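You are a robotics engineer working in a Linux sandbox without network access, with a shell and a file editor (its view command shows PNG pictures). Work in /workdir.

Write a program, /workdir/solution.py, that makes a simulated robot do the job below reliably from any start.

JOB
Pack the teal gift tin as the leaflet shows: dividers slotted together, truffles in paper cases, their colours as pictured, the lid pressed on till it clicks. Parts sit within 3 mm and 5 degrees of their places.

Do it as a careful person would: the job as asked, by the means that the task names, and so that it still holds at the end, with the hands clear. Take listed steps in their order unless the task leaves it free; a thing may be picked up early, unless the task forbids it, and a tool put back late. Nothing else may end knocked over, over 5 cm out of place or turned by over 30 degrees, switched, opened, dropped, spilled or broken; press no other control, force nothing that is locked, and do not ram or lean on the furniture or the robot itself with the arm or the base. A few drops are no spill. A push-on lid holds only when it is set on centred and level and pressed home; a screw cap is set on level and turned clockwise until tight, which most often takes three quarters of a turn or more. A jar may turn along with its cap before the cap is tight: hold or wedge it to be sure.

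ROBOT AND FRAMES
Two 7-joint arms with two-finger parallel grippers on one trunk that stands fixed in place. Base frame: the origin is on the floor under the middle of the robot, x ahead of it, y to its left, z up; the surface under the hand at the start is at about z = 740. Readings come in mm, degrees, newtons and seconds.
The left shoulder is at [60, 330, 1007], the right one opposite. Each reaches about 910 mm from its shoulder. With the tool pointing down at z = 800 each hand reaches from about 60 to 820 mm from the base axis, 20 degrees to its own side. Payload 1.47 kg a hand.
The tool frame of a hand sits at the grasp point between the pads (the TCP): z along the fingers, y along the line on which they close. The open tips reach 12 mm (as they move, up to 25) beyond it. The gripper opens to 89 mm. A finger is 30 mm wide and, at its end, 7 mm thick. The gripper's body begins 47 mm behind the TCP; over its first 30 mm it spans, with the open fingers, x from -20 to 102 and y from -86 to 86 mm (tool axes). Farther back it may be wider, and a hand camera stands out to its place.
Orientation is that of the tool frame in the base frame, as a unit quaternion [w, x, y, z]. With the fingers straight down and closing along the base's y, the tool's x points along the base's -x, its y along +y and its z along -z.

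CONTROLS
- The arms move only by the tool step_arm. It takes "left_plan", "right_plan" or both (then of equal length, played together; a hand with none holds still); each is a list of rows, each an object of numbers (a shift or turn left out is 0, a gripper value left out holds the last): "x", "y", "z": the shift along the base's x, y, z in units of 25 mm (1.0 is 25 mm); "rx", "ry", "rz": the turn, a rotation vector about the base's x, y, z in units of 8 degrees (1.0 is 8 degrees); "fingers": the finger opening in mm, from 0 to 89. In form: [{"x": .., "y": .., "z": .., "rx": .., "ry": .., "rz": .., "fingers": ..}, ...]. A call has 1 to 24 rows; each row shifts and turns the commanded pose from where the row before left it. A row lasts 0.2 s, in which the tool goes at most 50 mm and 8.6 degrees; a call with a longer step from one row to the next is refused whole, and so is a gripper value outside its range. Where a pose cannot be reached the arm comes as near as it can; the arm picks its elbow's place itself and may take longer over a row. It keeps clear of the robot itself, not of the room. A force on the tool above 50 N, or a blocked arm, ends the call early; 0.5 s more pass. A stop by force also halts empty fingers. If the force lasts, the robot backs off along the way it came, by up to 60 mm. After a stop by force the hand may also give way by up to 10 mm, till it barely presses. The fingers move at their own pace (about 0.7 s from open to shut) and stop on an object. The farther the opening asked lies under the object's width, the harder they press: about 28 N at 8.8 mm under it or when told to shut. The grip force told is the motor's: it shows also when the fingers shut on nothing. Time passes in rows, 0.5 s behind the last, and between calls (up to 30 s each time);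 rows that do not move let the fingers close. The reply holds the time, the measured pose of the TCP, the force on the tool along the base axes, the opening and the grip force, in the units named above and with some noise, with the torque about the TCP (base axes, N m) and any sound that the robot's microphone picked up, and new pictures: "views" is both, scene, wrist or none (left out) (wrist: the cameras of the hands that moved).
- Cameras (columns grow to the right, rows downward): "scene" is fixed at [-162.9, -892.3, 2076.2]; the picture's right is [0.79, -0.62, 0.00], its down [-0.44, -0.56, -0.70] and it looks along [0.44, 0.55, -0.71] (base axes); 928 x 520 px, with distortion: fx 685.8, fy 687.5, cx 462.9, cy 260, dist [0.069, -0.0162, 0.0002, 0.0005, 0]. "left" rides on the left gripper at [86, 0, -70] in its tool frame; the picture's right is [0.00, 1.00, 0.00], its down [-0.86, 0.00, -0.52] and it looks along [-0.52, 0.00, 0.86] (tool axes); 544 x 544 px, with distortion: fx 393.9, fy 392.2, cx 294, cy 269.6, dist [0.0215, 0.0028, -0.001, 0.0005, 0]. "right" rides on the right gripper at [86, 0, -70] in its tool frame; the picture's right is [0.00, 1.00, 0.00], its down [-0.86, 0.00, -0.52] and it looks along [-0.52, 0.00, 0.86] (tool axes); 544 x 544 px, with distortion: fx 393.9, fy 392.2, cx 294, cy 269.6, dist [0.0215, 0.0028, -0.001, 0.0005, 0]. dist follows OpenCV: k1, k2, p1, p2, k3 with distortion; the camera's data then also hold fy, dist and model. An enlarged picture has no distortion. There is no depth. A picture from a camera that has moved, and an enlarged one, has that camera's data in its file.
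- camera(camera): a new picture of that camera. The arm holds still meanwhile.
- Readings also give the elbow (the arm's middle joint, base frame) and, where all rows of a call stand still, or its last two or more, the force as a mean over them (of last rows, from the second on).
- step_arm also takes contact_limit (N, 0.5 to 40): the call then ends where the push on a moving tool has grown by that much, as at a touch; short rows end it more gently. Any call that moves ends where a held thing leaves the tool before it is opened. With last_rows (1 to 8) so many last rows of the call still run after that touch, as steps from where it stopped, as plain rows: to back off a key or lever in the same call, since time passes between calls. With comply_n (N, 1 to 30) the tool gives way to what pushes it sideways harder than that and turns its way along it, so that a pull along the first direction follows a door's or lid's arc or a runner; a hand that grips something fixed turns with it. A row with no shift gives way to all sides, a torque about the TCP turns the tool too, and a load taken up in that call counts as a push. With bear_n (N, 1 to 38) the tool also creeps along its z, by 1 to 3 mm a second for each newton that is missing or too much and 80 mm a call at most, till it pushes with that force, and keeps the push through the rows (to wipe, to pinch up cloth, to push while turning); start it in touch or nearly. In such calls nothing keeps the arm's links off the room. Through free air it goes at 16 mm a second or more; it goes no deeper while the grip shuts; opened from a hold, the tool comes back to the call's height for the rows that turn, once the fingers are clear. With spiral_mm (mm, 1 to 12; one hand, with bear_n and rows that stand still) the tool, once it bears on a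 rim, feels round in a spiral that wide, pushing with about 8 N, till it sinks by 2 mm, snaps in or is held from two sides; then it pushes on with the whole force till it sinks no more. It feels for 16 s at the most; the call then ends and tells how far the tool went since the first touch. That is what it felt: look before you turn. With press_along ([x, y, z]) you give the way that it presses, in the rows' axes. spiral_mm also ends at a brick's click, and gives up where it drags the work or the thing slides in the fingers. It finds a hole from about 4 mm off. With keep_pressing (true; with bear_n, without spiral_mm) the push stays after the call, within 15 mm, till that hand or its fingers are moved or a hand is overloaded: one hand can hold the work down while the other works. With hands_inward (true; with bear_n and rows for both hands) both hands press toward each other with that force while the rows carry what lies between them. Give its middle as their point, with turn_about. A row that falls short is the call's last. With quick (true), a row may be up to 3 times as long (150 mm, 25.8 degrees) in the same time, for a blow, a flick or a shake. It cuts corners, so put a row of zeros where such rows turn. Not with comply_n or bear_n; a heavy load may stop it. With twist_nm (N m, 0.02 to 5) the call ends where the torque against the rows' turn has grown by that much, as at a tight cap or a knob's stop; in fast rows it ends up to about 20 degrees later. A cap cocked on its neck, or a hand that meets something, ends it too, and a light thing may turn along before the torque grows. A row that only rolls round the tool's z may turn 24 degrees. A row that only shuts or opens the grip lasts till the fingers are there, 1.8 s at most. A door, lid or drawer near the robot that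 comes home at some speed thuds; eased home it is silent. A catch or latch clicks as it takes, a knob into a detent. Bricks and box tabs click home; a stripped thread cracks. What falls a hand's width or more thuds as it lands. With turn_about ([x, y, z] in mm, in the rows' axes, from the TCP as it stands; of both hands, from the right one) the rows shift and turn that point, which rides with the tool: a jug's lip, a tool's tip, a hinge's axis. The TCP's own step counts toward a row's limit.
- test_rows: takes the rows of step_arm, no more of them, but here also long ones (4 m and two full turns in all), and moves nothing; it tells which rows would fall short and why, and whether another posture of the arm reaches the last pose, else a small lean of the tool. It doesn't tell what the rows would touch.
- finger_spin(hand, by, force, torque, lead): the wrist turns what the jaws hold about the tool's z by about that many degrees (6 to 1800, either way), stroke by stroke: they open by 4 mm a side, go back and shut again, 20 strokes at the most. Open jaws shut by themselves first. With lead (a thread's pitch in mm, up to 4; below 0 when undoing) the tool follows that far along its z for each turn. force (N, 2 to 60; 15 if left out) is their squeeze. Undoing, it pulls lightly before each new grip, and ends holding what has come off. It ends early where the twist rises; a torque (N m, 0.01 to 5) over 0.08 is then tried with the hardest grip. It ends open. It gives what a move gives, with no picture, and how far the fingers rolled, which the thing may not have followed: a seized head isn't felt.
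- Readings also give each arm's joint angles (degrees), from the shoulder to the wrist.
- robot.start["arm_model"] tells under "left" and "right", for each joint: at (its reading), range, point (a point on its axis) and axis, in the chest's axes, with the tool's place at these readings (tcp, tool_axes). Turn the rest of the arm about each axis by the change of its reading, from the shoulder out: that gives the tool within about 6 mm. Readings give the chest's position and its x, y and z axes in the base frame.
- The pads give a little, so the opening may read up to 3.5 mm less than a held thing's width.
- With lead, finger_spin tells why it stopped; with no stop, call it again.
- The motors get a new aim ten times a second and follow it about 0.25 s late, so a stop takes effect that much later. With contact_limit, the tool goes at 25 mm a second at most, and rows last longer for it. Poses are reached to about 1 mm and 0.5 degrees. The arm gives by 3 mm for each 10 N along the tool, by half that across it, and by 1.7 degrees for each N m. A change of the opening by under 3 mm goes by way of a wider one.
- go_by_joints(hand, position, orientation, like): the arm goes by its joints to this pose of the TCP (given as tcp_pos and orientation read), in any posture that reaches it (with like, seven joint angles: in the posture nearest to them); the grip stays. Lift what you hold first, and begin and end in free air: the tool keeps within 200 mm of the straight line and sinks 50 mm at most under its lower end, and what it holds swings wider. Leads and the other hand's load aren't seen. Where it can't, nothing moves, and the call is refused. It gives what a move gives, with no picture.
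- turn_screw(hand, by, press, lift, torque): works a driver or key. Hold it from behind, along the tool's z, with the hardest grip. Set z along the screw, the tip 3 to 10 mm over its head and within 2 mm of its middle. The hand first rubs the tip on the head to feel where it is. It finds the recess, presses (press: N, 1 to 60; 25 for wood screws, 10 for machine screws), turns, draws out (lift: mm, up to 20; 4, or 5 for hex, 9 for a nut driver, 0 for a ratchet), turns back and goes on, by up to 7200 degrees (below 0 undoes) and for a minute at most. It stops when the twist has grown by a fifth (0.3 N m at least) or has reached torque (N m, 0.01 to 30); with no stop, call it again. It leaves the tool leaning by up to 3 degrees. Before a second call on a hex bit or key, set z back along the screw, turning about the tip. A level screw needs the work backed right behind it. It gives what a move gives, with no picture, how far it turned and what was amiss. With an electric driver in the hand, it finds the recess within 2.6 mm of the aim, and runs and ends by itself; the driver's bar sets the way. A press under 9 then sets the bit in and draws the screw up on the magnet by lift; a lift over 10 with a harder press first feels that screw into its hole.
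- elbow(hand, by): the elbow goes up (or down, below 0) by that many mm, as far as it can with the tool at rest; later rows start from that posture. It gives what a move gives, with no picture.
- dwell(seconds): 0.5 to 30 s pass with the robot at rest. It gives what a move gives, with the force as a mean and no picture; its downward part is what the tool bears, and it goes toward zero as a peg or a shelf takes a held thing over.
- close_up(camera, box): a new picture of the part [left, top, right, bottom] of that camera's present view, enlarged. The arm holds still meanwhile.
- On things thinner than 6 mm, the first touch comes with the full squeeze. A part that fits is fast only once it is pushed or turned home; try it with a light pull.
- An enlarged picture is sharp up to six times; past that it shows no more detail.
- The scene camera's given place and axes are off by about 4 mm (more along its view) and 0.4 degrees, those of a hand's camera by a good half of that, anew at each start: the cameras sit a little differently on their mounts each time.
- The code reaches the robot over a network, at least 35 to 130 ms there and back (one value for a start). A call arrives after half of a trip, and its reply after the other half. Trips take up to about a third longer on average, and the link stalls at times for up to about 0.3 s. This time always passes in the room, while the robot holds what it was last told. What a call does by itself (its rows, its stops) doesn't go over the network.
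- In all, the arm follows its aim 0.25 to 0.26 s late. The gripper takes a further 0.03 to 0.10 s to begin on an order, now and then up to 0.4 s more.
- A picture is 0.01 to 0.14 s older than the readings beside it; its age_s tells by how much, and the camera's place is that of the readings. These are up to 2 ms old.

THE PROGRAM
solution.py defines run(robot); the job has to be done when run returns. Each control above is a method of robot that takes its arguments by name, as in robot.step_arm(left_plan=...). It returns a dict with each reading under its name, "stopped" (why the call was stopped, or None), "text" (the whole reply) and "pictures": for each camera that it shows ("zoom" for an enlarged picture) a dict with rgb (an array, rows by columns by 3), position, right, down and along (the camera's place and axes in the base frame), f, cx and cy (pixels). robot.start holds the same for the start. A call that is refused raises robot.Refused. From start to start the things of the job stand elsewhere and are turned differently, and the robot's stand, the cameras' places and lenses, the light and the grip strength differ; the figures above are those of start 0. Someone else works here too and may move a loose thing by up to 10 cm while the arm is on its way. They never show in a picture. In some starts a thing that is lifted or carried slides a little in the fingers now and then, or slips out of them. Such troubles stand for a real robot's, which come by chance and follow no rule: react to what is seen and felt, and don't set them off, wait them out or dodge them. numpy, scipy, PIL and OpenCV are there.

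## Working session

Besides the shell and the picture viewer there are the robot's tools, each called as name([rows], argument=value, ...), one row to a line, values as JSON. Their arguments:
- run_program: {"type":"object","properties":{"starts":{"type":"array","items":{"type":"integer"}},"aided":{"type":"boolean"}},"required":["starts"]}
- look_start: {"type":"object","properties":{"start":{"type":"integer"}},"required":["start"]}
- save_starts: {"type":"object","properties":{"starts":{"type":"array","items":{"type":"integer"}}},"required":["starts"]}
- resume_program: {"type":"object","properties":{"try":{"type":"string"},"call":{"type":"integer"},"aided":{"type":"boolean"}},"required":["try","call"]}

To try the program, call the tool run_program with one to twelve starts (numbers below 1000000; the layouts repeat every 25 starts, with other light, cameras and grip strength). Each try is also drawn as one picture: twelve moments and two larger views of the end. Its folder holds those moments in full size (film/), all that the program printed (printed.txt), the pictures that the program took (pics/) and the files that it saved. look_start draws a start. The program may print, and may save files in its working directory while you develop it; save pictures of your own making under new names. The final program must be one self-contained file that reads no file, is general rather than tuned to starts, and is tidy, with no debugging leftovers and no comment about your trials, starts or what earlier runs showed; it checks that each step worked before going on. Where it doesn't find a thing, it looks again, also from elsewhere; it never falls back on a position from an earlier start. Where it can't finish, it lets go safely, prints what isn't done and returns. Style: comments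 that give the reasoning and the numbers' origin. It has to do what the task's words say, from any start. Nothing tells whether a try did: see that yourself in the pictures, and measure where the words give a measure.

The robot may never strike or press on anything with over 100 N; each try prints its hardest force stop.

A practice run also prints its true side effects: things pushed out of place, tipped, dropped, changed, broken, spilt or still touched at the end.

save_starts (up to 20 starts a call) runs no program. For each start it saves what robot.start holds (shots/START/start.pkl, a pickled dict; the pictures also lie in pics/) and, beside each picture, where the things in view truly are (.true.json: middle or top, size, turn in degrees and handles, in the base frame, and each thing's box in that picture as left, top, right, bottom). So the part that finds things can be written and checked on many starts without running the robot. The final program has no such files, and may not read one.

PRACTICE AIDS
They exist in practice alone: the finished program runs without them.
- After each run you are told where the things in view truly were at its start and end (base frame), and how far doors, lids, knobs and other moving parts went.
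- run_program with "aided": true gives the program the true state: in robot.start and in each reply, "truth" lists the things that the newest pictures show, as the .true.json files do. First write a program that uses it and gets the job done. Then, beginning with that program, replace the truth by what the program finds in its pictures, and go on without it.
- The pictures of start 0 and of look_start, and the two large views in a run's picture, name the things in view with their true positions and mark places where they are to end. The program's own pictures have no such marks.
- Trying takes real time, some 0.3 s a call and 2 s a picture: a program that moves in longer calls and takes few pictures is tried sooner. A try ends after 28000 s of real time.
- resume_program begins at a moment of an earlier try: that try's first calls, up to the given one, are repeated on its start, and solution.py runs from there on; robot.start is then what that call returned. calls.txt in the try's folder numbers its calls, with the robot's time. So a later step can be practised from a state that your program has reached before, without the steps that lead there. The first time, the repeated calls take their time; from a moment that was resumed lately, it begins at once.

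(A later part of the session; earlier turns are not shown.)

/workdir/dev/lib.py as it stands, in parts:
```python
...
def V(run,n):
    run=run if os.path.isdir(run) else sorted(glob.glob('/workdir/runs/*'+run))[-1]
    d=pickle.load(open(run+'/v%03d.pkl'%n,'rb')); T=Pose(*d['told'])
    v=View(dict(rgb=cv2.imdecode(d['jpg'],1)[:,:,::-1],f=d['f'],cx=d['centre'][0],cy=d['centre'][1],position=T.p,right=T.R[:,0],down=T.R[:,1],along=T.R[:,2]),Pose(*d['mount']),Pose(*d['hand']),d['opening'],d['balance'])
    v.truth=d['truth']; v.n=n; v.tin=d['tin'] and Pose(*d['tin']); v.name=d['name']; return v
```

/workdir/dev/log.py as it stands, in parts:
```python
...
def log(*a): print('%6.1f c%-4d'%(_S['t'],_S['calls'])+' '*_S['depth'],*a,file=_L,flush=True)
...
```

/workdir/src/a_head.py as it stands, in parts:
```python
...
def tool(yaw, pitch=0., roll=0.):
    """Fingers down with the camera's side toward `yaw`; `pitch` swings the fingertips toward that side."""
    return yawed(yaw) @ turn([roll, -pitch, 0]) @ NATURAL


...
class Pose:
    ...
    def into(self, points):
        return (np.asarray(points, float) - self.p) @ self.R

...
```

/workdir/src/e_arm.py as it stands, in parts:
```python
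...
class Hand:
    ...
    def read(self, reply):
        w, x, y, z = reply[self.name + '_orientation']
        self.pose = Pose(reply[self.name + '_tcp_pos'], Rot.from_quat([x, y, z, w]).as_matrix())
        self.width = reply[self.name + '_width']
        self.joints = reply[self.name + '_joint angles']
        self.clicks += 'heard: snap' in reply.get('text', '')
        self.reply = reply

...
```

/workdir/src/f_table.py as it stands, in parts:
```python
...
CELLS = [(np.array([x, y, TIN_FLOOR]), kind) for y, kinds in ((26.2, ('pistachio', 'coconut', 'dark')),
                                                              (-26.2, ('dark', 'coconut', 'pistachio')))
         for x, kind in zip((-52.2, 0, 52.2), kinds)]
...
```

run_program(starts=[0,1,2,3,5,6,7,8,10,11,12,14], aided=true)

```text
start 0: the program ran to its end; ended at 751 s after 435 calls; force stops 0; side effects: none; picture: runs/022_start0/film.png
truly, at the start (base frame, mm): gift tin middle [588.0, -62.0, 776.0], turned -179.0 degrees; long divider middle [795.0, 175.0, 771.0], turned -90.0 degrees; short divider middle [723.0, 175.0, 771.0], turned -90.0 degrees; short divider middle [759.0, 175.0, 771.0], turned -90.0 degrees; paper case middle [465.0, 100.0, 756.0], turned 130.0 degrees; dark truffle middle [714.0, -217.0, 774.0], turned -90.0 degrees; paper case middle [591.0, 116.0, 763.0], turned -127.0 degrees; coconut truffle middle [654.0, -217.0, 774.0], turned -40.0 degrees; paper case middle [519.0, 191.0, 763.0], turned 168.0 degrees; pistachio truffle middle [714.0, -333.0, 774.0], turned 10.0 degrees; paper case middle [860.0, 264.0, 757.0], turned -88.0 degrees; pistachio truffle middle [654.0, -275.0, 774.0], turned 60.0 degrees; paper case middle [517.0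, 271.0, 763.0], turned 146.0 degrees; coconut truffle middle [654.0, -333.0, 774.0], turned 110.0 degrees; paper case middle [650.0, 337.0, 763.0], turned 91.0 degrees; dark truffle middle [714.0, -275.0, 774.0], turned 160.0 degrees
truly, at the end (base frame, mm): gift tin middle [573.0, -58.0, 776.0], turned -180.0 degrees; long divider middle [574.0, -58.0, 773.0], turned -179.0 degrees; short divider middle [547.0, -58.0, 773.0], turned -89.0 degrees; short divider middle [599.0, -58.0, 773.0], turned -90.0 degrees; paper case middle [573.0, -85.0, 769.0], turned -48.0 degrees; dark truffle middle [714.0, -217.0, 774.0], turned -90.0 degrees; paper case middle [521.0, -32.0, 769.0], turned -128.0 degrees; coconut truffle middle [654.0, -217.0, 774.0], turned -40.0 degrees; paper case middle [573.0, -32.0, 769.0], turned 170.0 degrees; pistachio truffle middle [714.0, -333.0, 774.0], turned 10.0 degrees; paper case middle [860.0, 264.0, 757.0], turned -88.0 degrees; pistachio truffle middle [654.0, -275.0, 774.0], turned 60.0 degrees; paper case middle [625.0, -32.0, 769.0], turned 144.0 degrees; coconut truffle middle [654.0, -333.0, 774.0], turned 110.0 degrees; paper case middle [521.0, -85.0, 769.0], turned 89.0 degrees; dark truffle middle [714.0, -275.0, 774.0], turned 160.0 degrees
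paper case 6: no paper case is to be seen; trying again
paper case 6: no paper case is to be seen; trying again
Stopped: paper case 6 did not work out. Not done: paper case 6, truffle 1 (pistachio), truffle 2 (coconut), truffle 3 (dark), truffle 4 (dark), truffle 5 (coconut), truffle 6 (pistachio), the lid
t=751 calls=435 pics=100

start 1: the program ran to its end; ended at 1037 s after 754 calls; force stops 0; side effects: none; picture: runs/022_start1/film.png
truly, at the start (base frame, mm): gift tin middle [590.0, -65.0, 776.0], turned 20.0 degrees; long divider middle [836.0, 161.0, 771.0], turned -89.0 degrees; short divider middle [764.0, 160.0, 771.0], turned -89.0 degrees; short divider middle [800.0, 160.0, 771.0], turned -89.0 degrees; paper case middle [613.0, 236.0, 763.0], turned -110.0 degrees; dark truffle middle [761.0, -233.0, 774.0], turned -89.0 degrees; paper case middle [629.0, 78.0, 763.0], turned 4.0 degrees; coconut truffle middle [701.0, -233.0, 774.0], turned -39.0 degrees; paper case middle [727.0, 306.0, 763.0], turned 166.0 degrees; pistachio truffle middle [762.0, -349.0, 774.0], turned 11.0 degrees; paper case middle [612.0, 314.0, 763.0], turned 62.0 degrees; pistachio truffle middle [702.0, -291.0, 774.0], turned 61.0 degrees; paper case middle [546.0, 157.0, 763.0], turned 139.0 degrees; coconut truffle middle [702.0, -349.0, 774.0], turned 111.0 degrees; paper case middle [534.0, 68.0, 763.0], turned -43.0 degrees; dark truffle middle [762.0, -291.0, 774.0], turned 161.0 degrees
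truly, at the end (base frame, mm): gift tin middle [589.0, -65.0, 776.0], turned 19.0 degrees; long divider middle [590.0, -65.0, 773.0], turned 19.0 degrees; short divider middle [614.0, -56.0, 773.0], turned -71.0 degrees; short divider middle [565.0, -74.0, 773.0], turned -71.0 degrees; paper case middle [533.0, -58.0, 769.0], turned 151.0 degrees; dark truffle middle [548.0, -107.0, 777.0], turned 9.0 degrees; paper case middle [549.0, -107.0, 769.0], turned -84.0 degrees; coconut truffle middle [578.0, -39.0, 777.0], turned 65.0 degrees; paper case middle [596.0, -90.0, 769.0], turned 73.0 degrees; pistachio truffle middle [533.0, -59.0, 777.0], turned 106.0 degrees; paper case middle [579.0, -39.0, 769.0], turned -32.0 degrees; pistachio truffle middle [647.0, -72.0, 777.0], turned 169.0 degrees; paper case middle [646.0, -72.0, 769.0], turned 43.0 degrees; coconut truffle middle [595.0, -88.0, 777.0], turned -146.0 degrees; paper case middle [628.0, -22.0, 769.0], turned -39.0 degrees; dark truffle middle [627.0, -22.0, 777.0], turned -95.0 degrees
the lid: it slipped out of the fingers; trying again
The tin is packed.
t=1037 calls=754 pics=105

start 2: the program ran to its end; ended at 788 s after 527 calls; force stops 0; side effects: none; picture: runs/022_start2/film.png
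truly, at the start (base frame, mm): gift tin middle [503.0, 33.0, 775.0], turned 89.0 degrees; long divider middle [795.0, 325.0, 771.0], turned -90.0 degrees; short divider middle [723.0, 325.0, 771.0], turned -90.0 degrees; short divider middle [759.0, 325.0, 771.0], turned -90.0 degrees; paper case middle [630.0, 459.0, 763.0], turned 75.0 degrees; dark truffle middle [714.0, -67.0, 774.0], turned -90.0 degrees; paper case middle [542.0, 286.0, 763.0], turned 56.0 degrees; coconut truffle middle [654.0, -67.0, 774.0], turned -40.0 degrees; paper case middle [565.0, 185.0, 763.0], turned -84.0 degrees; pistachio truffle middle [714.0, -183.0, 774.0], turned 10.0 degrees; paper case middle [681.0, 236.0, 763.0], turned 81.0 degrees; pistachio truffle middle [654.0, -125.0, 774.0], turned 60.0 degrees; paper case middle [701.0, 431.0, 763.0], turned -46.0 degrees; coconut truffle middle [654.0, -183.0, 774.0], turned 110.0 degrees; paper case middle [501.0, 185.0, 763.0], turned 42.0 degrees; dark truffle middle [714.0, -125.0, 774.0], turned 160.0 degrees
truly, at the end (base frame, mm): gift tin middle [519.0, 34.0, 776.0], turned 89.0 degrees; long divider middle [520.0, 34.0, 773.0], turned -91.0 degrees; short divider middle [520.0, 60.0, 773.0], turned -1.0 degrees; short divider middle [519.0, 8.0, 773.0], turned -1.0 degrees; paper case middle [545.0, -20.0, 769.0], turned 71.0 degrees; dark truffle middle [494.0, 88.0, 777.0], turned -107.0 degrees; paper case middle [545.0, 34.0, 769.0], turned 57.0 degrees; coconut truffle middle [545.0, 34.0, 777.0], turned -71.0 degrees; paper case middle [493.0, 35.0, 769.0], turned -83.0 degrees; pistachio truffle middle [491.0, -17.0, 777.0], turned 1.0 degrees; paper case middle [494.0, 87.0, 769.0], turned 79.0 degrees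; pistachio truffle middle [546.0, 85.0, 777.0], turned 34.0 degrees; paper case middle [546.0, 85.0, 769.0], turned -44.0 degrees; coconut truffle middle [493.0, 36.0, 777.0], turned 97.0 degrees; paper case middle [492.0, -18.0, 769.0], turned 35.0 degrees; dark truffle middle [545.0, -19.0, 777.0], turned 147.0 degrees
The tin is packed.
t=788 calls=527 pics=90

start 3: the program ran to its end; ended at 998 s after 661 calls; force stops 0; side effects: none; picture: runs/022_start3/film.png
truly, at the start (base frame, mm): gift tin middle [481.0, -78.0, 776.0], turned -83.0 degrees; long divider middle [745.0, 275.0, 771.0], turned -90.0 degrees; short divider middle [673.0, 275.0, 771.0], turned -90.0 degrees; short divider middle [709.0, 275.0, 771.0], turned -90.0 degrees; paper case middle [538.0, 143.0, 763.0], turned 72.0 degrees; dark truffle middle [664.0, -117.0, 774.0], turned -90.0 degrees; paper case middle [814.0, 326.0, 749.0], turned 90.0 degrees; coconut truffle middle [604.0, -117.0, 774.0], turned -40.0 degrees; paper case middle [581.0, 340.0, 763.0], turned 145.0 degrees; pistachio truffle middle [664.0, -233.0, 774.0], turned 10.0 degrees; paper case middle [679.0, 410.0, 763.0], turned 89.0 degrees; pistachio truffle middle [604.0, -175.0, 774.0], turned 60.0 degrees; paper case middle [563.0, 427.0, 763.0], turned -179.0 degrees; coconut truffle middle [604.0, -233.0, 774.0], turned 110.0 degrees; paper case middle [456.0, 401.0, 763.0], turned -150.0 degrees; dark truffle middle [664.0, -175.0, 774.0], turned 160.0 degrees
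truly, at the end (base frame, mm): gift tin middle [482.0, -80.0, 776.0], turned -83.0 degrees; long divider middle [482.0, -80.0, 773.0], turned -83.0 degrees; short divider middle [479.0, -54.0, 773.0], turned 7.0 degrees; short divider middle [485.0, -106.0, 773.0], turned 8.0 degrees; paper case middle [456.0, -136.0, 769.0], turned -12.0 degrees; dark truffle middle [450.0, -33.0, 777.0], turned -97.0 degrees; paper case middle [514.0, -129.0, 769.0], turned -11.0 degrees; coconut truffle middle [506.0, -73.0, 777.0], turned -58.0 degrees; paper case middle [501.0, -26.0, 769.0], turned 57.0 degrees; pistachio truffle middle [500.0, -25.0, 777.0], turned 7.0 degrees; paper case middle [506.0, -74.0, 769.0], turned -3.0 degrees; pistachio truffle middle [455.0, -135.0, 777.0], turned 171.0 degrees; paper case middle [456.0, -83.0, 769.0], turned 93.0 degrees; coconut truffle middle [456.0, -84.0, 777.0], turned 112.0 degrees; paper case middle [451.0, -31.0, 769.0], turned 122.0 degrees; dark truffle middle [513.0, -130.0, 777.0], turned 149.0 degrees
truffle 6 (pistachio): it slipped out of the fingers; trying again
paper case 6: no paper case is to be seen; trying again
paper case 6: no paper case is to be seen; trying again
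Stopped: paper case 6 did not work out. Not done: paper case 6, truffle 1 (pistachio), truffle 2 (coconut), truffle 3 (dark), truffle 4 (dark), truffle 5 (coconut), truffle 6 (pistachio), the lid
t=998 calls=661 pics=131

start 5: the program ran to its end; ended at 212 s after 105 calls; force stops 0; side effects: none; picture: runs/022_start5/film.png
truly, at the start (base frame, mm): gift tin middle [485.0, 139.0, 775.0], turned -1.0 degrees; long divider middle [795.0, 325.0, 771.0], turned -90.0 degrees; short divider middle [723.0, 325.0, 771.0], turned -90.0 degrees; short divider middle [759.0, 325.0, 771.0], turned -90.0 degrees; paper case middle [493.0, 354.0, 763.0], turned 77.0 degrees; dark truffle middle [714.0, -67.0, 774.0], turned -90.0 degrees; paper case middle [648.0, 164.0, 763.0], turned 150.0 degrees; coconut truffle middle [654.0, -67.0, 774.0], turned -40.0 degrees; paper case middle [664.0, 487.0, 763.0], turned -164.0 degrees; pistachio truffle middle [714.0, -183.0, 774.0], turned 10.0 degrees; paper case middle [873.0, 364.0, 749.0], turned -98.0 degrees; pistachio truffle middle [654.0, -125.0, 774.0], turned 60.0 degrees; paper case middle [611.0, 235.0, 763.0], turned 9.0 degrees; coconut truffle middle [654.0, -183.0, 774.0], turned 110.0 degrees; paper case middle [516.0, 266.0, 763.0], turned 47.0 degrees; dark truffle middle [714.0, -125.0, 774.0], turned 160.0 degrees
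truly, at the end (base frame, mm): gift tin middle [543.0, 92.0, 775.0], turned -1.0 degrees; long divider middle [795.0, 325.0, 771.0], turned -90.0 degrees; short divider middle [723.0, 325.0, 771.0], turned -90.0 degrees; short divider middle [759.0, 325.0, 771.0], turned -90.0 degrees; paper case middle [493.0, 354.0, 763.0], turned 77.0 degrees; dark truffle middle [714.0, -67.0, 774.0], turned -90.0 degrees; paper case middle [648.0, 164.0, 763.0], turned 150.0 degrees; coconut truffle middle [654.0, -67.0, 774.0], turned -40.0 degrees; paper case middle [664.0, 487.0, 763.0], turned -164.0 degrees; pistachio truffle middle [714.0, -183.0, 774.0], turned 10.0 degrees; paper case middle [873.0, 364.0, 749.0], turned -98.0 degrees; pistachio truffle middle [654.0, -125.0, 774.0], turned 60.0 degrees; paper case middle [611.0, 235.0, 763.0], turned 9.0 degrees; coconut truffle middle [654.0, -183.0, 774.0], turned 110.0 degrees; paper case middle [516.0, 266.0, 763.0], turned 47.0 degrees; dark truffle middle [714.0, -125.0, 774.0], turned 160.0 degrees
Stopped: the left camera cannot be calibrated. Not done: the long divider, the first short divider, the second short divider, paper case 1, paper case 2, paper case 3, paper case 4, paper case 5, paper case 6, truffle 1 (pistachio), truffle 2 (coconut), truffle 3 (dark), truffle 4 (dark), truffle 5 (coconut), truffle 6 (pistachio), the lid
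t=212 calls=105 pics=42

start 6: the program ran to its end; ended at 311 s after 163 calls; force stops 0; side effects: none; picture: runs/022_start6/film.png
truly, at the start (base frame, mm): gift tin middle [509.0, 5.0, 775.0], turned -31.0 degrees; long divider middle [795.0, 175.0, 771.0], turned -90.0 degrees; short divider middle [723.0, 175.0, 771.0], turned -90.0 degrees; short divider middle [759.0, 175.0, 771.0], turned -90.0 degrees; paper case middle [575.0, 164.0, 763.0], turned 72.0 degrees; dark truffle middle [714.0, -217.0, 774.0], turned -90.0 degrees; paper case middle [691.0, 326.0, 763.0], turned 32.0 degrees; coconut truffle middle [654.0, -217.0, 774.0], turned -40.0 degrees; paper case middle [518.0, 261.0, 763.0], turned 89.0 degrees; pistachio truffle middle [714.0, -333.0, 774.0], turned 10.0 degrees; paper case middle [519.0, -167.0, 763.0], turned 147.0 degrees; pistachio truffle middle [654.0, -275.0, 774.0], turned 60.0 degrees; paper case middle [655.0, -9.0, 763.0], turned 97.0 degrees; coconut truffle middle [654.0, -333.0, 774.0], turned 110.0 degrees; paper case middle [756.0, 264.0, 763.0], turned 7.0 degrees; dark truffle middle [714.0, -275.0, 774.0], turned 160.0 degrees
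truly, at the end (base frame, mm): gift tin middle [514.0, 12.0, 775.0], turned -31.0 degrees; long divider middle [795.0, 175.0, 771.0], turned -90.0 degrees; short divider middle [723.0, 175.0, 771.0], turned -90.0 degrees; short divider middle [759.0, 175.0, 771.0], turned -90.0 degrees; paper case middle [575.0, 164.0, 763.0], turned 72.0 degrees; dark truffle middle [714.0, -217.0, 774.0], turned -90.0 degrees; paper case middle [691.0, 326.0, 763.0], turned 32.0 degrees; coconut truffle middle [654.0, -217.0, 774.0], turned -40.0 degrees; paper case middle [518.0, 261.0, 763.0], turned 89.0 degrees; pistachio truffle middle [714.0, -333.0, 774.0], turned 10.0 degrees; paper case middle [519.0, -167.0, 763.0], turned 147.0 degrees; pistachio truffle middle [654.0, -275.0, 774.0], turned 60.0 degrees; paper case middle [655.0, -9.0, 763.0], turned 97.0 degrees; coconut truffle middle [654.0, -333.0, 774.0], turned 110.0 degrees; paper case middle [756.0, 264.0, 763.0], turned 7.0 degrees; dark truffle middle [714.0, -275.0, 774.0], turned 160.0 degrees
Stopped: the left camera cannot be calibrated. Not done: the long divider, the first short divider, the second short divider, paper case 1, paper case 2, paper case 3, paper case 4, paper case 5, paper case 6, truffle 1 (pistachio), truffle 2 (coconut), truffle 3 (dark), truffle 4 (dark), truffle 5 (coconut), truffle 6 (pistachio), the lid
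t=311 calls=163 pics=55

start 7: the program ran to its end; ended at 652 s after 390 calls; force stops 0; side effects: none; picture: runs/022_start7/film.png
truly, at the start (base frame, mm): gift tin middle [531.0, 186.0, 776.0], turned -2.0 degrees; long divider middle [745.0, 375.0, 771.0], turned -90.0 degrees; short divider middle [673.0, 375.0, 771.0], turned -90.0 degrees; short divider middle [709.0, 375.0, 771.0], turned -90.0 degrees; paper case middle [482.0, 453.0, 763.0], turned 63.0 degrees; dark truffle middle [664.0, -17.0, 774.0], turned -90.0 degrees; paper case middle [419.0, 351.0, 757.0], turned -82.0 degrees; coconut truffle middle [604.0, -17.0, 774.0], turned -40.0 degrees; paper case middle [567.0, 458.0, 763.0], turned -166.0 degrees; pistachio truffle middle [664.0, -133.0, 774.0], turned 10.0 degrees; paper case middle [505.0, 531.0, 763.0], turned 172.0 degrees; pistachio truffle middle [604.0, -75.0, 774.0], turned 60.0 degrees; paper case middle [807.0, 415.0, 756.0], turned -75.0 degrees; coconut truffle middle [604.0, -133.0, 774.0], turned 110.0 degrees; paper case middle [641.0, 487.0, 763.0], turned 112.0 degrees; dark truffle middle [664.0, -75.0, 774.0], turned 160.0 degrees
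truly, at the end (base frame, mm): gift tin middle [501.0, 146.0, 776.0], turned -3.0 degrees; long divider middle [501.0, 146.0, 773.0], turned -3.0 degrees; short divider middle [527.0, 145.0, 773.0], turned -92.0 degrees; short divider middle [475.0, 148.0, 773.0], turned 87.0 degrees; paper case middle [554.0, 170.0, 769.0], turned 65.0 degrees; dark truffle middle [664.0, -17.0, 774.0], turned -90.0 degrees; paper case middle [552.0, 118.0, 769.0], turned -47.0 degrees; coconut truffle middle [604.0, -17.0, 774.0], turned -40.0 degrees; paper case middle [447.0, 124.0, 769.0], turned -172.0 degrees; pistachio truffle middle [664.0, -133.0, 774.0], turned 10.0 degrees; paper case middle [450.0, 175.0, 769.0], turned 177.0 degrees; pistachio truffle middle [604.0, -75.0, 774.0], turned 60.0 degrees; paper case middle [498.0, 121.0, 769.0], turned -69.0 degrees; coconut truffle middle [604.0, -133.0, 774.0], turned 110.0 degrees; paper case middle [501.0, 174.0, 769.0], turned 110.0 degrees; dark truffle middle [664.0, -75.0, 774.0], turned 160.0 degrees
~^^^^^^^^^^^^^^^^^^^^
  File "solution.py", line 1544, in pack
    due.work()
    ~~~~~~~~^^
  File "solution.py", line 1383, in work
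    self.put(*self.take())
              ~~~~~~~~~^^
  File "solution.py", line 1590, in g
    try: r=f(*a,**k)
           ~^^^^^^^^
  File "solution.py", line 1401, in take
    hand, p = self.table.find(self.kind + ' truffle', self.leads, self.examine)
              ~~~~~~~~~~~~~~~^^^^^^^^^^^^^^^^^^^^^^^^^^^^^^^^^^^^^^^^^^^^^^^^^^
  File "solution.py", line 903, in find
    self.leads[name][:0] = [lead] * keep
    ~~~~~~~~~~^^^^^^
KeyError: 'pistachio truffle'

t=652 calls=390 pics=66

start 8: the program ran to its end; ended at 814 s after 541 calls; force stops 0; side effects: none; picture: runs/022_start8/film.png
truly, at the start (base frame, mm): gift tin middle [589.0, 10.0, 776.0], turned -90.0 degrees; long divider middle [795.0, 225.0, 771.0], turned -90.0 degrees; short divider middle [723.0, 225.0, 771.0], turned -90.0 degrees; short divider middle [759.0, 225.0, 771.0], turned -90.0 degrees; paper case middle [527.0, 261.0, 763.0], turned -64.0 degrees; dark truffle middle [714.0, -167.0, 774.0], turned -90.0 degrees; paper case middle [862.0, 308.0, 756.0], turned 42.0 degrees; coconut truffle middle [654.0, -167.0, 774.0], turned -40.0 degrees; paper case middle [493.0, 136.0, 763.0], turned 92.0 degrees; pistachio truffle middle [714.0, -283.0, 774.0], turned 10.0 degrees; paper case middle [602.0, 376.0, 763.0], turned 77.0 degrees; pistachio truffle middle [654.0, -225.0, 774.0], turned 60.0 degrees; paper case middle [606.0, 241.0, 763.0], turned 103.0 degrees; coconut truffle middle [654.0, -283.0, 774.0], turned 110.0 degrees; paper case middle [497.0, 342.0, 763.0], turned -84.0 degrees; dark truffle middle [714.0, -225.0, 774.0], turned 160.0 degrees
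truly, at the end (base frame, mm): gift tin middle [590.0, 12.0, 776.0], turned -89.0 degrees; long divider middle [590.0, 12.0, 773.0], turned -89.0 degrees; short divider middle [590.0, 38.0, 773.0], turned 1.0 degrees; short divider middle [590.0, -15.0, 773.0], turned 1.0 degrees; paper case middle [564.0, 65.0, 769.0], turned -66.0 degrees; dark truffle middle [563.0, 65.0, 777.0], turned -110.0 degrees; paper case middle [564.0, -41.0, 769.0], turned 1.0 degrees; coconut truffle middle [615.0, 14.0, 777.0], turned -56.0 degrees; paper case middle [615.0, -41.0, 769.0], turned 94.0 degrees; pistachio truffle middle [564.0, -40.0, 777.0], turned -2.0 degrees; paper case middle [616.0, 14.0, 769.0], turned 74.0 degrees; pistachio truffle middle [616.0, 68.0, 777.0], turned 48.0 degrees; paper case middle [616.0, 68.0, 769.0], turned 106.0 degrees; coconut truffle middle [564.0, 14.0, 777.0], turned 113.0 degrees; paper case middle [563.0, 13.0, 769.0], turned -81.0 degrees; dark truffle middle [616.0, -40.0, 777.0], turned 146.0 degrees
The tin is packed.
t=814 calls=541 pics=86

start 10: the program ran to its end; ended at 816 s after 555 calls; force stops 0; side effects: none; picture: runs/022_start10/film.png
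truly, at the start (base frame, mm): gift tin middle [506.0, 31.0, 776.0], turned 25.0 degrees; long divider middle [745.0, 225.0, 771.0], turned -90.0 degrees; short divider middle [673.0, 225.0, 771.0], turned -90.0 degrees; short divider middle [709.0, 225.0, 771.0], turned -90.0 degrees; paper case middle [436.0, 167.0, 763.0], turned -160.0 degrees; dark truffle middle [664.0, -167.0, 774.0], turned -90.0 degrees; paper case middle [534.0, 264.0, 763.0], turned 6.0 degrees; coconut truffle middle [604.0, -167.0, 774.0], turned -40.0 degrees; paper case middle [596.0, 377.0, 763.0], turned 53.0 degrees; pistachio truffle middle [664.0, -283.0, 774.0], turned 10.0 degrees; paper case middle [459.0, 328.0, 763.0], turned 142.0 degrees; pistachio truffle middle [604.0, -225.0, 774.0], turned 60.0 degrees; paper case middle [605.0, 182.0, 763.0], turned -94.0 degrees; coconut truffle middle [604.0, -283.0, 774.0], turned 110.0 degrees; paper case middle [675.0, 364.0, 763.0], turned 72.0 degrees; dark truffle middle [664.0, -225.0, 774.0], turned 160.0 degrees
truly, at the end (base frame, mm): gift tin middle [503.0, 29.0, 776.0], turned 25.0 degrees; long divider middle [503.0, 29.0, 773.0], turned 25.0 degrees; short divider middle [526.0, 40.0, 773.0], turned -65.0 degrees; short divider middle [479.0, 17.0, 773.0], turned -65.0 degrees; paper case middle [561.0, 28.0, 769.0], turned -163.0 degrees; dark truffle middle [537.0, 76.0, 777.0], turned 4.0 degrees; paper case middle [467.0, -17.0, 769.0], turned -84.0 degrees; coconut truffle middle [491.0, 53.0, 777.0], turned 56.0 degrees; paper case middle [445.0, 31.0, 769.0], turned -32.0 degrees; pistachio truffle middle [444.0, 30.0, 777.0], turned 113.0 degrees; paper case middle [492.0, 53.0, 769.0], turned 50.0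 degrees; pistachio truffle middle [560.0, 28.0, 777.0], turned 162.0 degrees; paper case middle [513.0, 6.0, 769.0], turned -179.0 degrees; coconut truffle middle [513.0, 5.0, 777.0], turned -133.0 degrees; paper case middle [538.0, 75.0, 769.0], turned -23.0 degrees; dark truffle middle [466.0, -17.0, 777.0], turned -102.0 degrees
The tin is packed.
t=816 calls=555 pics=86

start 11: the program ran to its end; ended at 142 s after 67 calls; force stops 0; side effects: none; picture: runs/022_start11/film.png
truly, at the start (base frame, mm): gift tin middle [589.0, 60.0, 776.0], turned -90.0 degrees; long divider middle [795.0, 275.0, 771.0], turned -90.0 degrees; short divider middle [723.0, 275.0, 771.0], turned -90.0 degrees; short divider middle [759.0, 275.0, 771.0], turned -90.0 degrees; paper case middle [507.0, 242.0, 763.0], turned 125.0 degrees; dark truffle middle [714.0, -117.0, 774.0], turned -90.0 degrees; paper case middle [667.0, 214.0, 763.0], turned 147.0 degrees; coconut truffle middle [654.0, -117.0, 774.0], turned -40.0 degrees; paper case middle [742.0, 403.0, 763.0], turned -83.0 degrees; pistachio truffle middle [714.0, -233.0, 774.0], turned 10.0 degrees; paper case middle [512.0, 390.0, 763.0], turned -82.0 degrees; pistachio truffle middle [654.0, -175.0, 774.0], turned 60.0 degrees; paper case middle [618.0, 344.0, 763.0], turned -164.0 degrees; coconut truffle middle [654.0, -233.0, 774.0], turned 110.0 degrees; paper case middle [492.0, 75.0, 763.0], turned -117.0 degrees; dark truffle middle [714.0, -175.0, 774.0], turned 160.0 degrees
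truly, at the end (base frame, mm): gift tin middle [589.0, 60.0, 776.0], turned -90.0 degrees; long divider middle [795.0, 275.0, 771.0], turned -90.0 degrees; short divider middle [723.0, 275.0, 771.0], turned -90.0 degrees; short divider middle [759.0, 275.0, 771.0], turned -90.0 degrees; paper case middle [507.0, 242.0, 763.0], turned 125.0 degrees; dark truffle middle [714.0, -117.0, 774.0], turned -90.0 degrees; paper case middle [667.0, 214.0, 763.0], turned 147.0 degrees; coconut truffle middle [654.0, -117.0, 774.0], turned -40.0 degrees; paper case middle [742.0, 403.0, 763.0], turned -83.0 degrees; pistachio truffle middle [714.0, -233.0, 774.0], turned 10.0 degrees; paper case middle [512.0, 390.0, 763.0], turned -82.0 degrees; pistachio truffle middle [654.0, -175.0, 774.0], turned 60.0 degrees; paper case middle [618.0, 344.0, 763.0], turned -164.0 degrees; coconut truffle middle [654.0, -233.0, 774.0], turned 110.0 degrees; paper case middle [492.0, 75.0, 763.0], turned -117.0 degrees; dark truffle middle [714.0, -175.0, 774.0], turned 160.0 degrees
Stopped: the right camera cannot be calibrated. Not done: the long divider, the first short divider, the second short divider, paper case 1, paper case 2, paper case 3, paper case 4, paper case 5, paper case 6, truffle 1 (pistachio), truffle 2 (coconut), truffle 3 (dark), truffle 4 (dark), truffle 5 (coconut), truffle 6 (pistachio), the lid
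t=142 calls=67 pics=27

start 12: the program ran to its end; ended at 998 s after 644 calls; force stops 0; side effects: none; picture: runs/022_start12/film.png
truly, at the start (base frame, mm): gift tin middle [480.0, 116.0, 775.0], turned 175.0 degrees; long divider middle [745.0, 275.0, 771.0], turned -90.0 degrees; short divider middle [673.0, 275.0, 771.0], turned -90.0 degrees; short divider middle [709.0, 275.0, 771.0], turned -90.0 degrees; paper case middle [600.0, 373.0, 763.0], turned 174.0 degrees; dark truffle middle [664.0, -117.0, 774.0], turned -90.0 degrees; paper case middle [518.0, -14.0, 763.0], turned -72.0 degrees; coconut truffle middle [604.0, -117.0, 774.0], turned -40.0 degrees; paper case middle [592.0, 220.0, 763.0], turned -145.0 degrees; pistachio truffle middle [664.0, -233.0, 774.0], turned 10.0 degrees; paper case middle [809.0, 356.0, 756.0], turned -131.0 degrees; pistachio truffle middle [604.0, -175.0, 774.0], turned 60.0 degrees; paper case middle [415.0, 323.0, 757.0], turned -101.0 degrees; coconut truffle middle [604.0, -233.0, 774.0], turned 110.0 degrees; paper case middle [454.0, 236.0, 763.0], turned 180.0 degrees; dark truffle middle [664.0, -175.0, 774.0], turned 160.0 degrees
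truly, at the end (base frame, mm): gift tin middle [492.0, 116.0, 776.0], turned 176.0 degrees; long divider middle [493.0, 116.0, 773.0], turned -4.0 degrees; short divider middle [466.0, 118.0, 773.0], turned -94.0 degrees; short divider middle [519.0, 113.0, 773.0], turned -94.0 degrees; paper case middle [494.0, 141.0, 769.0], turned 174.0 degrees; dark truffle middle [439.0, 93.0, 777.0], turned -17.0 degrees; paper case middle [546.0, 137.0, 769.0], turned -74.0 degrees; coconut truffle middle [493.0, 141.0, 777.0], turned 21.0 degrees; paper case middle [443.0, 144.0, 769.0], turned -150.0 degrees; pistachio truffle middle [442.0, 144.0, 777.0], turned 82.0 degrees; paper case middle [489.0, 90.0, 769.0], turned -173.0 degrees; pistachio truffle middle [542.0, 84.0, 777.0], turned 124.0 degrees; paper case middle [542.0, 85.0, 769.0], turned -130.0 degrees; coconut truffle middle [490.0, 89.0, 777.0], turned -170.0 degrees; paper case middle [439.0, 94.0, 769.0], turned 174.0 degrees; dark truffle middle [546.0, 136.0, 777.0], turned -135.0 degrees
The tin is packed.
t=998 calls=644 pics=124

start 14: the program ran to its end; ended at 940 s after 667 calls; force stops 0; side effects: none; picture: runs/022_start14/film.png
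truly, at the start (base frame, mm): gift tin middle [589.0, -40.0, 776.0], turned -90.0 degrees; long divider middle [795.0, 175.0, 771.0], turned -90.0 degrees; short divider middle [723.0, 175.0, 771.0], turned -90.0 degrees; short divider middle [759.0, 175.0, 771.0], turned -90.0 degrees; paper case middle [861.0, 263.0, 756.0], turned -133.0 degrees; dark truffle middle [714.0, -217.0, 774.0], turned -90.0 degrees; paper case middle [619.0, 239.0, 763.0], turned -5.0 degrees; coconut truffle middle [654.0, -217.0, 774.0], turned -40.0 degrees; paper case middle [490.0, -18.0, 763.0], turned -95.0 degrees; pistachio truffle middle [714.0, -333.0, 774.0], turned 10.0 degrees; paper case middle [531.0, -181.0, 763.0], turned -44.0 degrees; pistachio truffle middle [654.0, -275.0, 774.0], turned 60.0 degrees; paper case middle [594.0, 314.0, 763.0], turned -19.0 degrees; coconut truffle middle [654.0, -333.0, 774.0], turned 110.0 degrees; paper case middle [491.0, 116.0, 763.0], turned 131.0 degrees; dark truffle middle [714.0, -275.0, 774.0], turned 160.0 degrees
truly, at the end (base frame, mm): gift tin middle [589.0, -41.0, 776.0], turned -91.0 degrees; long divider middle [590.0, -41.0, 773.0], turned -91.0 degrees; short divider middle [590.0, -15.0, 773.0], turned 179.0 degrees; short divider middle [589.0, -67.0, 773.0], turned -1.0 degrees; paper case middle [563.0, -41.0, 769.0], turned 178.0 degrees; dark truffle middle [565.0, 13.0, 777.0], turned -107.0 degrees; paper case middle [616.0, 11.0, 769.0], turned -1.0 degrees; coconut truffle middle [615.0, -41.0, 777.0], turned -51.0 degrees; paper case middle [563.0, -92.0, 769.0], turned -97.0 degrees; pistachio truffle middle [616.0, 11.0, 777.0], turned 5.0 degrees; paper case middle [565.0, 13.0, 769.0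], turned 44.0 degrees; pistachio truffle middle [562.0, -93.0, 777.0], turned 54.0 degrees; paper case middle [614.0, -41.0, 769.0], turned -20.0 degrees; coconut truffle middle [563.0, -41.0, 777.0], turned 102.0 degrees; paper case middle [615.0, -93.0, 769.0], turned 133.0 degrees; dark truffle middle [615.0, -92.0, 777.0], turned 151.0 degrees
The tin is packed.
t=940 calls=667 pics=93
```

```bash
cd /workdir; ls runs/022_start1 | grep -v "^v[0-9]"; ls runs/022_start1/film | head -3; ls runs/022_start1/pics | tail -3; du -sh runs; df -h . | tail -1; for s in 1 2 3 8 10 12 14; do echo "== $s"; grep "= inspect" runs/022_start$s/log.txt | grep "pi\[.*pi\[" | grep "da\[.*da\[" | grep "co\[.*co\[" | head -1 | sed 's/.*;//; s/  */ /g; s/\[ /[/g; s/ 1[789]\]/]/g; s/ [89]\]/]/g; s/ 10\]/]/g'; done; grep -A3 -B3 "SLIP" runs/022_*/log.txt | cut -c10-220
```

```text
calls.txt
film
film.png
log.txt
pics
printed.txt
solution.py
00_0s.png
01_57s.png
02_92s.png
791_zoom.png
804_zoom.json
804_zoom.png
1.9G	runs
/dev/vda        252G  3.3G   78G   5% /
== 1
 l[1 0 20] y0 t0 s[27 0 20] y0 t2 s[-26 0] y0 t2 pa[2 -1] da[-1 0] pa[0 0] co[-2 2] pa[-1 1] pi[1 -2] pa[-2 2] pi[0 0] pa[-1 1] co[-2 3] pa[-2 2] da[-2 3]
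== 2
 l[0 1] y0 t0 s[-26 0 20] y0 t1 s[26 1] y0 t2 pa[1 1] da[-1 0] pa[-1 0] co[-2 0] pa[0 0] pi[0 0] pa[0 0] pi[0 -1] pa[0 -1] co[-1 0]t1 pa[1 1] da[0 1]
== 3
 l[0 0] y0 t0 s[-26 0 20] y0 t0 s[26 0] y0 t0 pa[0 -6] da[2 0]t1 pa[0 0] co[-4 -2] pa[1 -1] pi[0 -2] pa[-3 -2] pi[-1 -7]t93 pa[0 0] co[1 0]t1 pa[0 1] da[1 -2]
== 8
 l[0 0] y0 t0 s[-26 0] y0 t0 s[26 0 20] y0 t1 pa[-1 0] da[-1 0] pa[0 0] co[-2 0] pa[1 0] pi[-1 0] pa[-2 0] pi[-5 0] pa[-4 0] co[-3 0]t1 pa[-2 0] da[0 0]
== 10
 l[0 -1] y0 t0 s[26 0] y0 t0 s[-27 0 20] y0 t0 pa[0 0] da[-2 0] pa[-1 0] co[0 1] pa[0 0] pi[-1 1] pa[0 -1] pi[-2 -1] pa[-1 0] co[-1 0] pa[-1 0] da[-2 0]
== 12
 l[0 0] y0 t0 s[-26 0] y0 t2 s[27 0 20] y0 t0 pa[0 -1] da[1 0] pa[0 -1] co[-1 -1] pa[1 -2] pi[0 -2] pa[-1 0] pi[0 -2] pa[0 -1] co[0 -1] pa[0 0] da[0 -2]
== 14
 l[0 0] y0 t0 s[-26 0 20] y0 t0 s[26 0] y1 t0 pa[1 -1] da[-1 0] pa[0 -1] co[0 -1] pa[-1 1] pi[0 -1] pa[-1 0] pi[0 0]t1 pa[-1 -1] co[1 -1] pa[-1 1] da[-2 0]
start1/log.txt- 976.8 c710  > take the lid right <792.1,-55.6,753.5 y-89.4 t0.0>
start1/log.txt- 984.6 c714   = approach right <786.1,-57.9,800.6 y20.6 t15.0> 16 -> -0.81 err [-0.3 -1. ]
start1/log.txt- 985.6 c715   = grip right 0 -> 21.90 28.1N
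start1/log.txt: 987.5 c717   * SLIP at [328.5, 421.7, 979.4] [786.3, -58.9, 813.4]
start1/log.txt- 987.5 c717   * stopped in row 2 (right hand): the held thing left the tool; the commanded pose is now the measured one []
start1/log.txt- 987.5 c717  ! take Slip('it slipped out of the fingers')
start1/log.txt- 991.8 c721  = inspect  -> v102 TRUE tin [589.0, -65.0, 776.0] y20.0 (est-true [-1.   0.1]); l[ 1  0 20] y0 t0 s[27  0 20] y0 t2 s[-26   0  19] y0 t2 pa[ 2 -1  9] da[-1  0 17] pa[0 0 9] co[-2  2 1

start3/log.txt- 834.0 c547   = grip right 28.00 -> 30.90 8.7N
start3/log.txt- 836.2 c549  = take -> (right [-0.1  0.  27. ]) 
start3/log.txt- 836.2 c549  > put truffle 6 (pistachio) right [-0.1  0.  27. ]
start3/log.txt: 837.8 c550   * SLIP at [331.6, 421.5, 981.1] [480.3, -141.0, 857.9]
start3/log.txt- 837.8 c550   * stopped in row 4 (right hand): the held thing left the tool; the commanded pose is now the measured one []
start3/log.txt- 837.8 c550  ! put Slip('it slipped out of the fingers')
start3/log.txt- 839.9 c552  = inspect  -> v093 TRUE tin [482.0, -80.0, 776.0] y-83.0 (est-true [ 0.1 -1.2]); l[ 0  0 19] y0 t0 s[-26   0  20] y0 t0 s[26  0 19] y0 t0 pa[ 0 -6  9] da[ 2  0 18]t1 pa[0 0 9] co[-4 -
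```

```bash
cd /workdir && cat > dev/t_drop.py <<'E'
exec(open('/workdir/dev/lib.py').read())
import re
for run in sorted(g for a in sys.argv[1:] for g in glob.glob('/workdir/runs/'+a+'*')):
    L=open(run+'/log.txt').read()
    for m in re.finditer(r'> take truffle (\d) \((\w+)\)(.*?)= inspect  -> v(\d+)',L,re.S):
        body=m[3]; g=re.findall(r'grip (\w+) ([\d.]+) -> ([\d.]+) ([\d.]+)N',body); ap=re.findall(r'approach \w+ <([-\d.]+),([-\d.]+),([-\d.]+) y([-\d.]+) t([\d.]+)>.*-> ([-\d.]+) err \[([^\]]*)\]',body)
        if len(g)<2 or 'SLIP' in body: print(run[-12:],m[1],'failed'); continue
        v=V(run,int(m[4])); seat=v.tin.out(CELLS[int(m[1])-1][0]); R=tool(float(ap[-1][3]))
        e=[(min([t['centre'] for t in v.truth if k in t['name']],key=lambda c:np.linalg.norm(c-seat))-seat) for k in ('truffle','case')]
        hv=V(run,int(re.findall(r'follow_tin .*v(\d+)',body)[-1])); th=min([t for t in hv.truth if 'truffle' in t['name']],key=lambda t:np.linalg.norm(t['centre']-hv.hand.p))
        c0=min([t['centre'] for t in hv.truth if 'case' in t['name']],key=lambda c:np.linalg.norm(c-seat))-seat
        tt=[t for t in v.truth if 'tin' in t['name']][0]['centre']
        out=np.sign((seat-v.tin.p)@R[:,1])*(int(m[1])%3!=2); f=lambda a:'%4.1f %4.1f'%tuple((a@R)[:2])
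        print(run[-7:].strip('/star_'),m[1],m[2][:3],g[-2][2],'p',ap[-1][4][:2],'held',hv.hand.into(th['centre']).round(0).astype(int),'t',th['tilt'],'wall %2d'%out,'case0',f(c0),'| truffle',f(e[0]),'case',f(e[1]),'| tin',f(tt-v.tin.p),'moved',f(v.tin.p-hv.tin.p))
E
python3 dev/t_drop.py 022
```

```text
1 1 pis 31.70 p 0. held [ 0  0 27] t 0 wall -1 case0  1.6  1.3 | truffle  0.0 -0.3 case  1.0  0.0 | tin  0.8 -0.0 moved -1.0 -0.3
1 2 coc 31.80 p 0. held [ 1  0 26] t 0 wall  0 case0 -1.5 -0.6 | truffle  0.7 -0.9 case  0.7 -0.9 | tin -1.3  0.7 moved  0.3  0.1
1 3 dar 31.60 p 0. held [ 0  0 26] t 0 wall  1 case0 -0.6  0.1 | truffle  1.6 -0.1 case  1.3  0.8 | tin -1.0  2.4 moved  0.6 -0.2
1 4 dar 31.10 p 0. held [ 1  0 26] t 1 wall -1 case0  0.9  1.7 | truffle  0.7 -0.5 case  0.3  0.4 | tin  1.2  0.4 moved -1.8 -0.6
1 5 coc 30.70 p 0. held [ 2  0 26] t 1 wall  0 case0  0.1  0.3 | truffle  2.6 -0.9 case  1.4 -0.3 | tin  0.1  0.8 moved -1.4  0.2
1 6 pis 31.70 p 0. held [ 0  0 26] t 1 wall  1 case0  0.6 -0.4 | truffle  0.3  0.5 case  0.6 -0.4 | tin -0.0  0.3 moved -0.4  0.4
10 1 pis 30.80 p 0. held [ 1 -1 25] t 1 wall -1 case0  0.4  1.1 | truffle  0.8 -2.1 case  0.4 -1.2 | tin  1.1 -0.2 moved  0.2 -1.0
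10 2 coc 31.50 p 0. held [ 1  0 26] t 1 wall  0 case0 -1.4  0.9 | truffle  0.3 -0.5 case -1.4  0.9 | tin -0.7  0.8 moved  0.9 -0.1
10 3 dar 30.30 p 0. held [ 1  0 26] t 0 wall  1 case0 -2.0  1.4 | truffle  0.2 -0.8 case -0.2  0.1 | tin -0.5  1.5 moved  0.6 -0.4
10 4 dar 30.60 p 0. held [ 1  0 26] t 1 wall -1 case0  1.3  1.5 | truffle  0.4 -1.2 case  0.4 -1.2 | tin  0.7 -0.5 moved -0.7 -0.6
10 5 coc 30.80 p 0. held [ 1  0 25] t 0 wall  0 case0  1.6  0.6 | truffle  0.7  0.2 case  0.7  0.2 | tin  0.4  1.4 moved -0.9 -0.2
10 6 pis 31.50 p 0. held [ 0  0 26] t 0 wall  1 case0  0.8  0.7 | truffle  0.3 -0.6 case  0.8  0.7 | tin  0.7  1.1 moved -0.4 -0.1
12 1 pis 30.50 p 0. held [-1  0 26] t 0 wall -1 case0 -0.0 -1.2 | truffle -0.9  0.9 case -1.9  1.0 | tin  0.0 -0.3 moved -0.4  0.2
12 2 coc 31.30 p 0. held [-1 -1 27] t 1 wall  0 case0 -0.7  1.3 | truffle -1.8  0.4 case -1.8  0.4 | tin -0.6  0.2 moved  1.1 -1.1
12 3 dar 30.60 p 0. held [-2  0 26] t 1 wall  1 case0 -1.1 -0.6 | truffle -2.0  0.5 case -1.0  0.4 | tin  0.1  0.4 moved  0.3 -0.2
12 4 dar 30.30 p 0. held [-2  0 26] t 0 wall -1 case0  1.1  0.1 | truffle  0.2  1.2 case  0.1  0.2 | tin -0.0  0.1 moved  0.2 -0.4
12 5 coc 31.40 p 0. held [-1 -1 26] t 0 wall  0 case0 -1.0 -1.9 | truffle -1.9  0.2 case -1.0 -1.9 | tin -1.0  0.2 moved  1.4 -1.0
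12 6 pis 30.90 p 0. held [-1  0 26] t 0 wall  1 case0  1.2 -1.0 | truffle -1.7  0.2 case -0.7  0.1 | tin  0.2  0.1 moved -0.1 -0.3
14 1 pis 31.60 p 0. held [-1  0 24] t 0 wall -1 case0 -0.6 -0.1 | truffle -0.6 -1.1 case -0.6 -1.1 | tin -0.2 -0.7 moved -0.5 -0.2
14 2 coc 31.60 p 0. held [ 0  0 26] t 0 wall  0 case0 -1.5 -0.5 | truffle -1.5 -0.5 case -2.5 -1.5 | tin -1.3  0.0 moved -0.1  0.0
14 3 dar 31.60 p 0. held [-1  0 26] t 1 wall  1 case0 -1.0  0.3 | truffle -1.1 -0.7 case -1.1 -0.7 | tin -0.8  0.9 moved  0.5  0.1
14 4 dar 31.40 p 0. held [-2  0 26] t 1 wall -1 case0 -0.8 -1.0 | truffle  0.2 -1.1 case  0.2 -2.1 | tin -0.6  0.1 moved -1.0  0.0
14 5 coc 30.20 p 0. held [-2  0 26] t 1 wall  0 case0 -1.4 -0.6 | truffle -1.4  0.4 case -1.4 -0.6 | tin -1.6 -0.3 moved  0.1  1.0
14 6 pis 31.70 p 0. held [-2  0 25] t 0 wall  1 case0 -0.4 -0.7 | truffle -1.3  3.3 case -0.4  2.3 | tin -2.1  2.8 moved  0.7  0.7
2 1 pis 30.90 p 0. held [-1  0 26] t 1 wall -1 case0 -1.7  1.4 | truffle -0.7  0.3 case -1.7  0.4 | tin  1.0 -0.1 moved -0.3 -1.2
2 2 coc 31.20 p 0. held [-2  0 25] t 1 wall  0 case0  0.5  1.5 | truffle -0.5  0.5 case -0.5  1.5 | tin  0.7  1.1 moved -0.6 -0.9
2 3 dar 30.50 p 0. held [-1  0 27] t 0 wall  1 case0 -0.5  1.4 | truffle -0.5  1.4 case -0.5  1.4 | tin -0.5  1.2 moved  0.9  0.3
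2 4 dar 30.70 p 0. held [-1  0 26] t 0 wall -1 case0 -0.2  1.4 | truffle -0.3 -0.6 case -0.3  0.4 | tin -0.1  0.5 moved -0.7 -0.4
2 5 coc 31.70 p 0. held [-1  0 26] t 0 wall  0 case0  0.6  1.6 | truffle -0.4 -0.4 case -0.4  0.6 | tin -0.6  0.7 moved -0.4 -0.1
2 6 pis 30.30 p 0. held [-2  0 26] t 0 wall  1 case0 -1.2  0.2 | truffle -1.2  0.2 case -0.2  1.2 | tin -1.1  0.5 moved  0.5  0.6
3 1 pis 30.20 p 0. held [-2 -1 25] t 1 wall -1 case0  0.8 -0.4 | truffle -1.3  0.3 case -0.3  0.5 | tin -1.0 -0.8 moved  0.4  0.2
3 2 coc 31.70 p 0. held [-1 -1 25] t 1 wall  0 case0 -0.9 -0.7 | truffle -2.3 -4.9 case -1.5 -3.8 | tin -0.8 -1.0 moved  0.3 -0.4
3 3 dar 30.20 p 0. held [-1  0 27] t 1 wall  1 case0  0.4 -0.3 | truffle -2.0  2.4 case -0.8  1.5 | tin -0.1  1.0 moved  0.0 -0.2
3 4 dar 30.20 p 0. held [-1  0 25] t 0 wall -1 case0  0.8 -1.3 | truffle -0.4  0.6 case  0.8 -1.3 | tin -0.7 -1.1 moved  0.6  0.0
3 5 coc 31.30 p 0. held [ 0  0 27] t 2 wall  0 case0 -0.4 -0.9 | truffle -0.5  0.1 case -0.4 -0.9 | tin -0.4 -0.7 moved  0.3 -0.9
s/022_start3 6 failed
8 1 pis 31.80 p 0. held [-1  0 27] t 1 wall -1 case0 -0.5  0.2 | truffle -0.5 -5.8 case -0.5 -4.8 | tin  0.9 -1.9 moved -0.0 -0.2
8 2 coc 31.70 p 0. held [-1 -1 26] t 1 wall  0 case0  1.0  0.9 | truffle -1.0 -1.1 case  0.0 -1.1 | tin  0.2  0.8 moved -0.3 -0.1
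8 3 dar 31.30 p 0. held [-1  0 27] t 0 wall  1 case0 -0.7  1.8 | truffle -0.7  1.8 case -1.7  1.8 | tin -0.3  0.9 moved  0.5 -0.1
8 4 dar 30.90 p 0. held [-1  1 26] t 1 wall -1 case0 -0.3  0.7 | truffle -1.3 -0.3 case -0.3 -0.3 | tin -0.8 -0.3 moved -0.4  0.3
8 5 coc 30.70 p 0. held [-1  0 25] t 1 wall  0 case0 -0.6  1.0 | truffle  0.4 -0.0 case -0.6 -0.0 | tin -0.8  0.9 moved  0.2 -0.1
8 6 pis 30.90 p 0. held [-1  0 26] t 1 wall  1 case0 -0.3  0.9 | truffle -0.3  1.9 case -0.3  2.9 | tin -0.6  3.0 moved -0.0 -0.4
```

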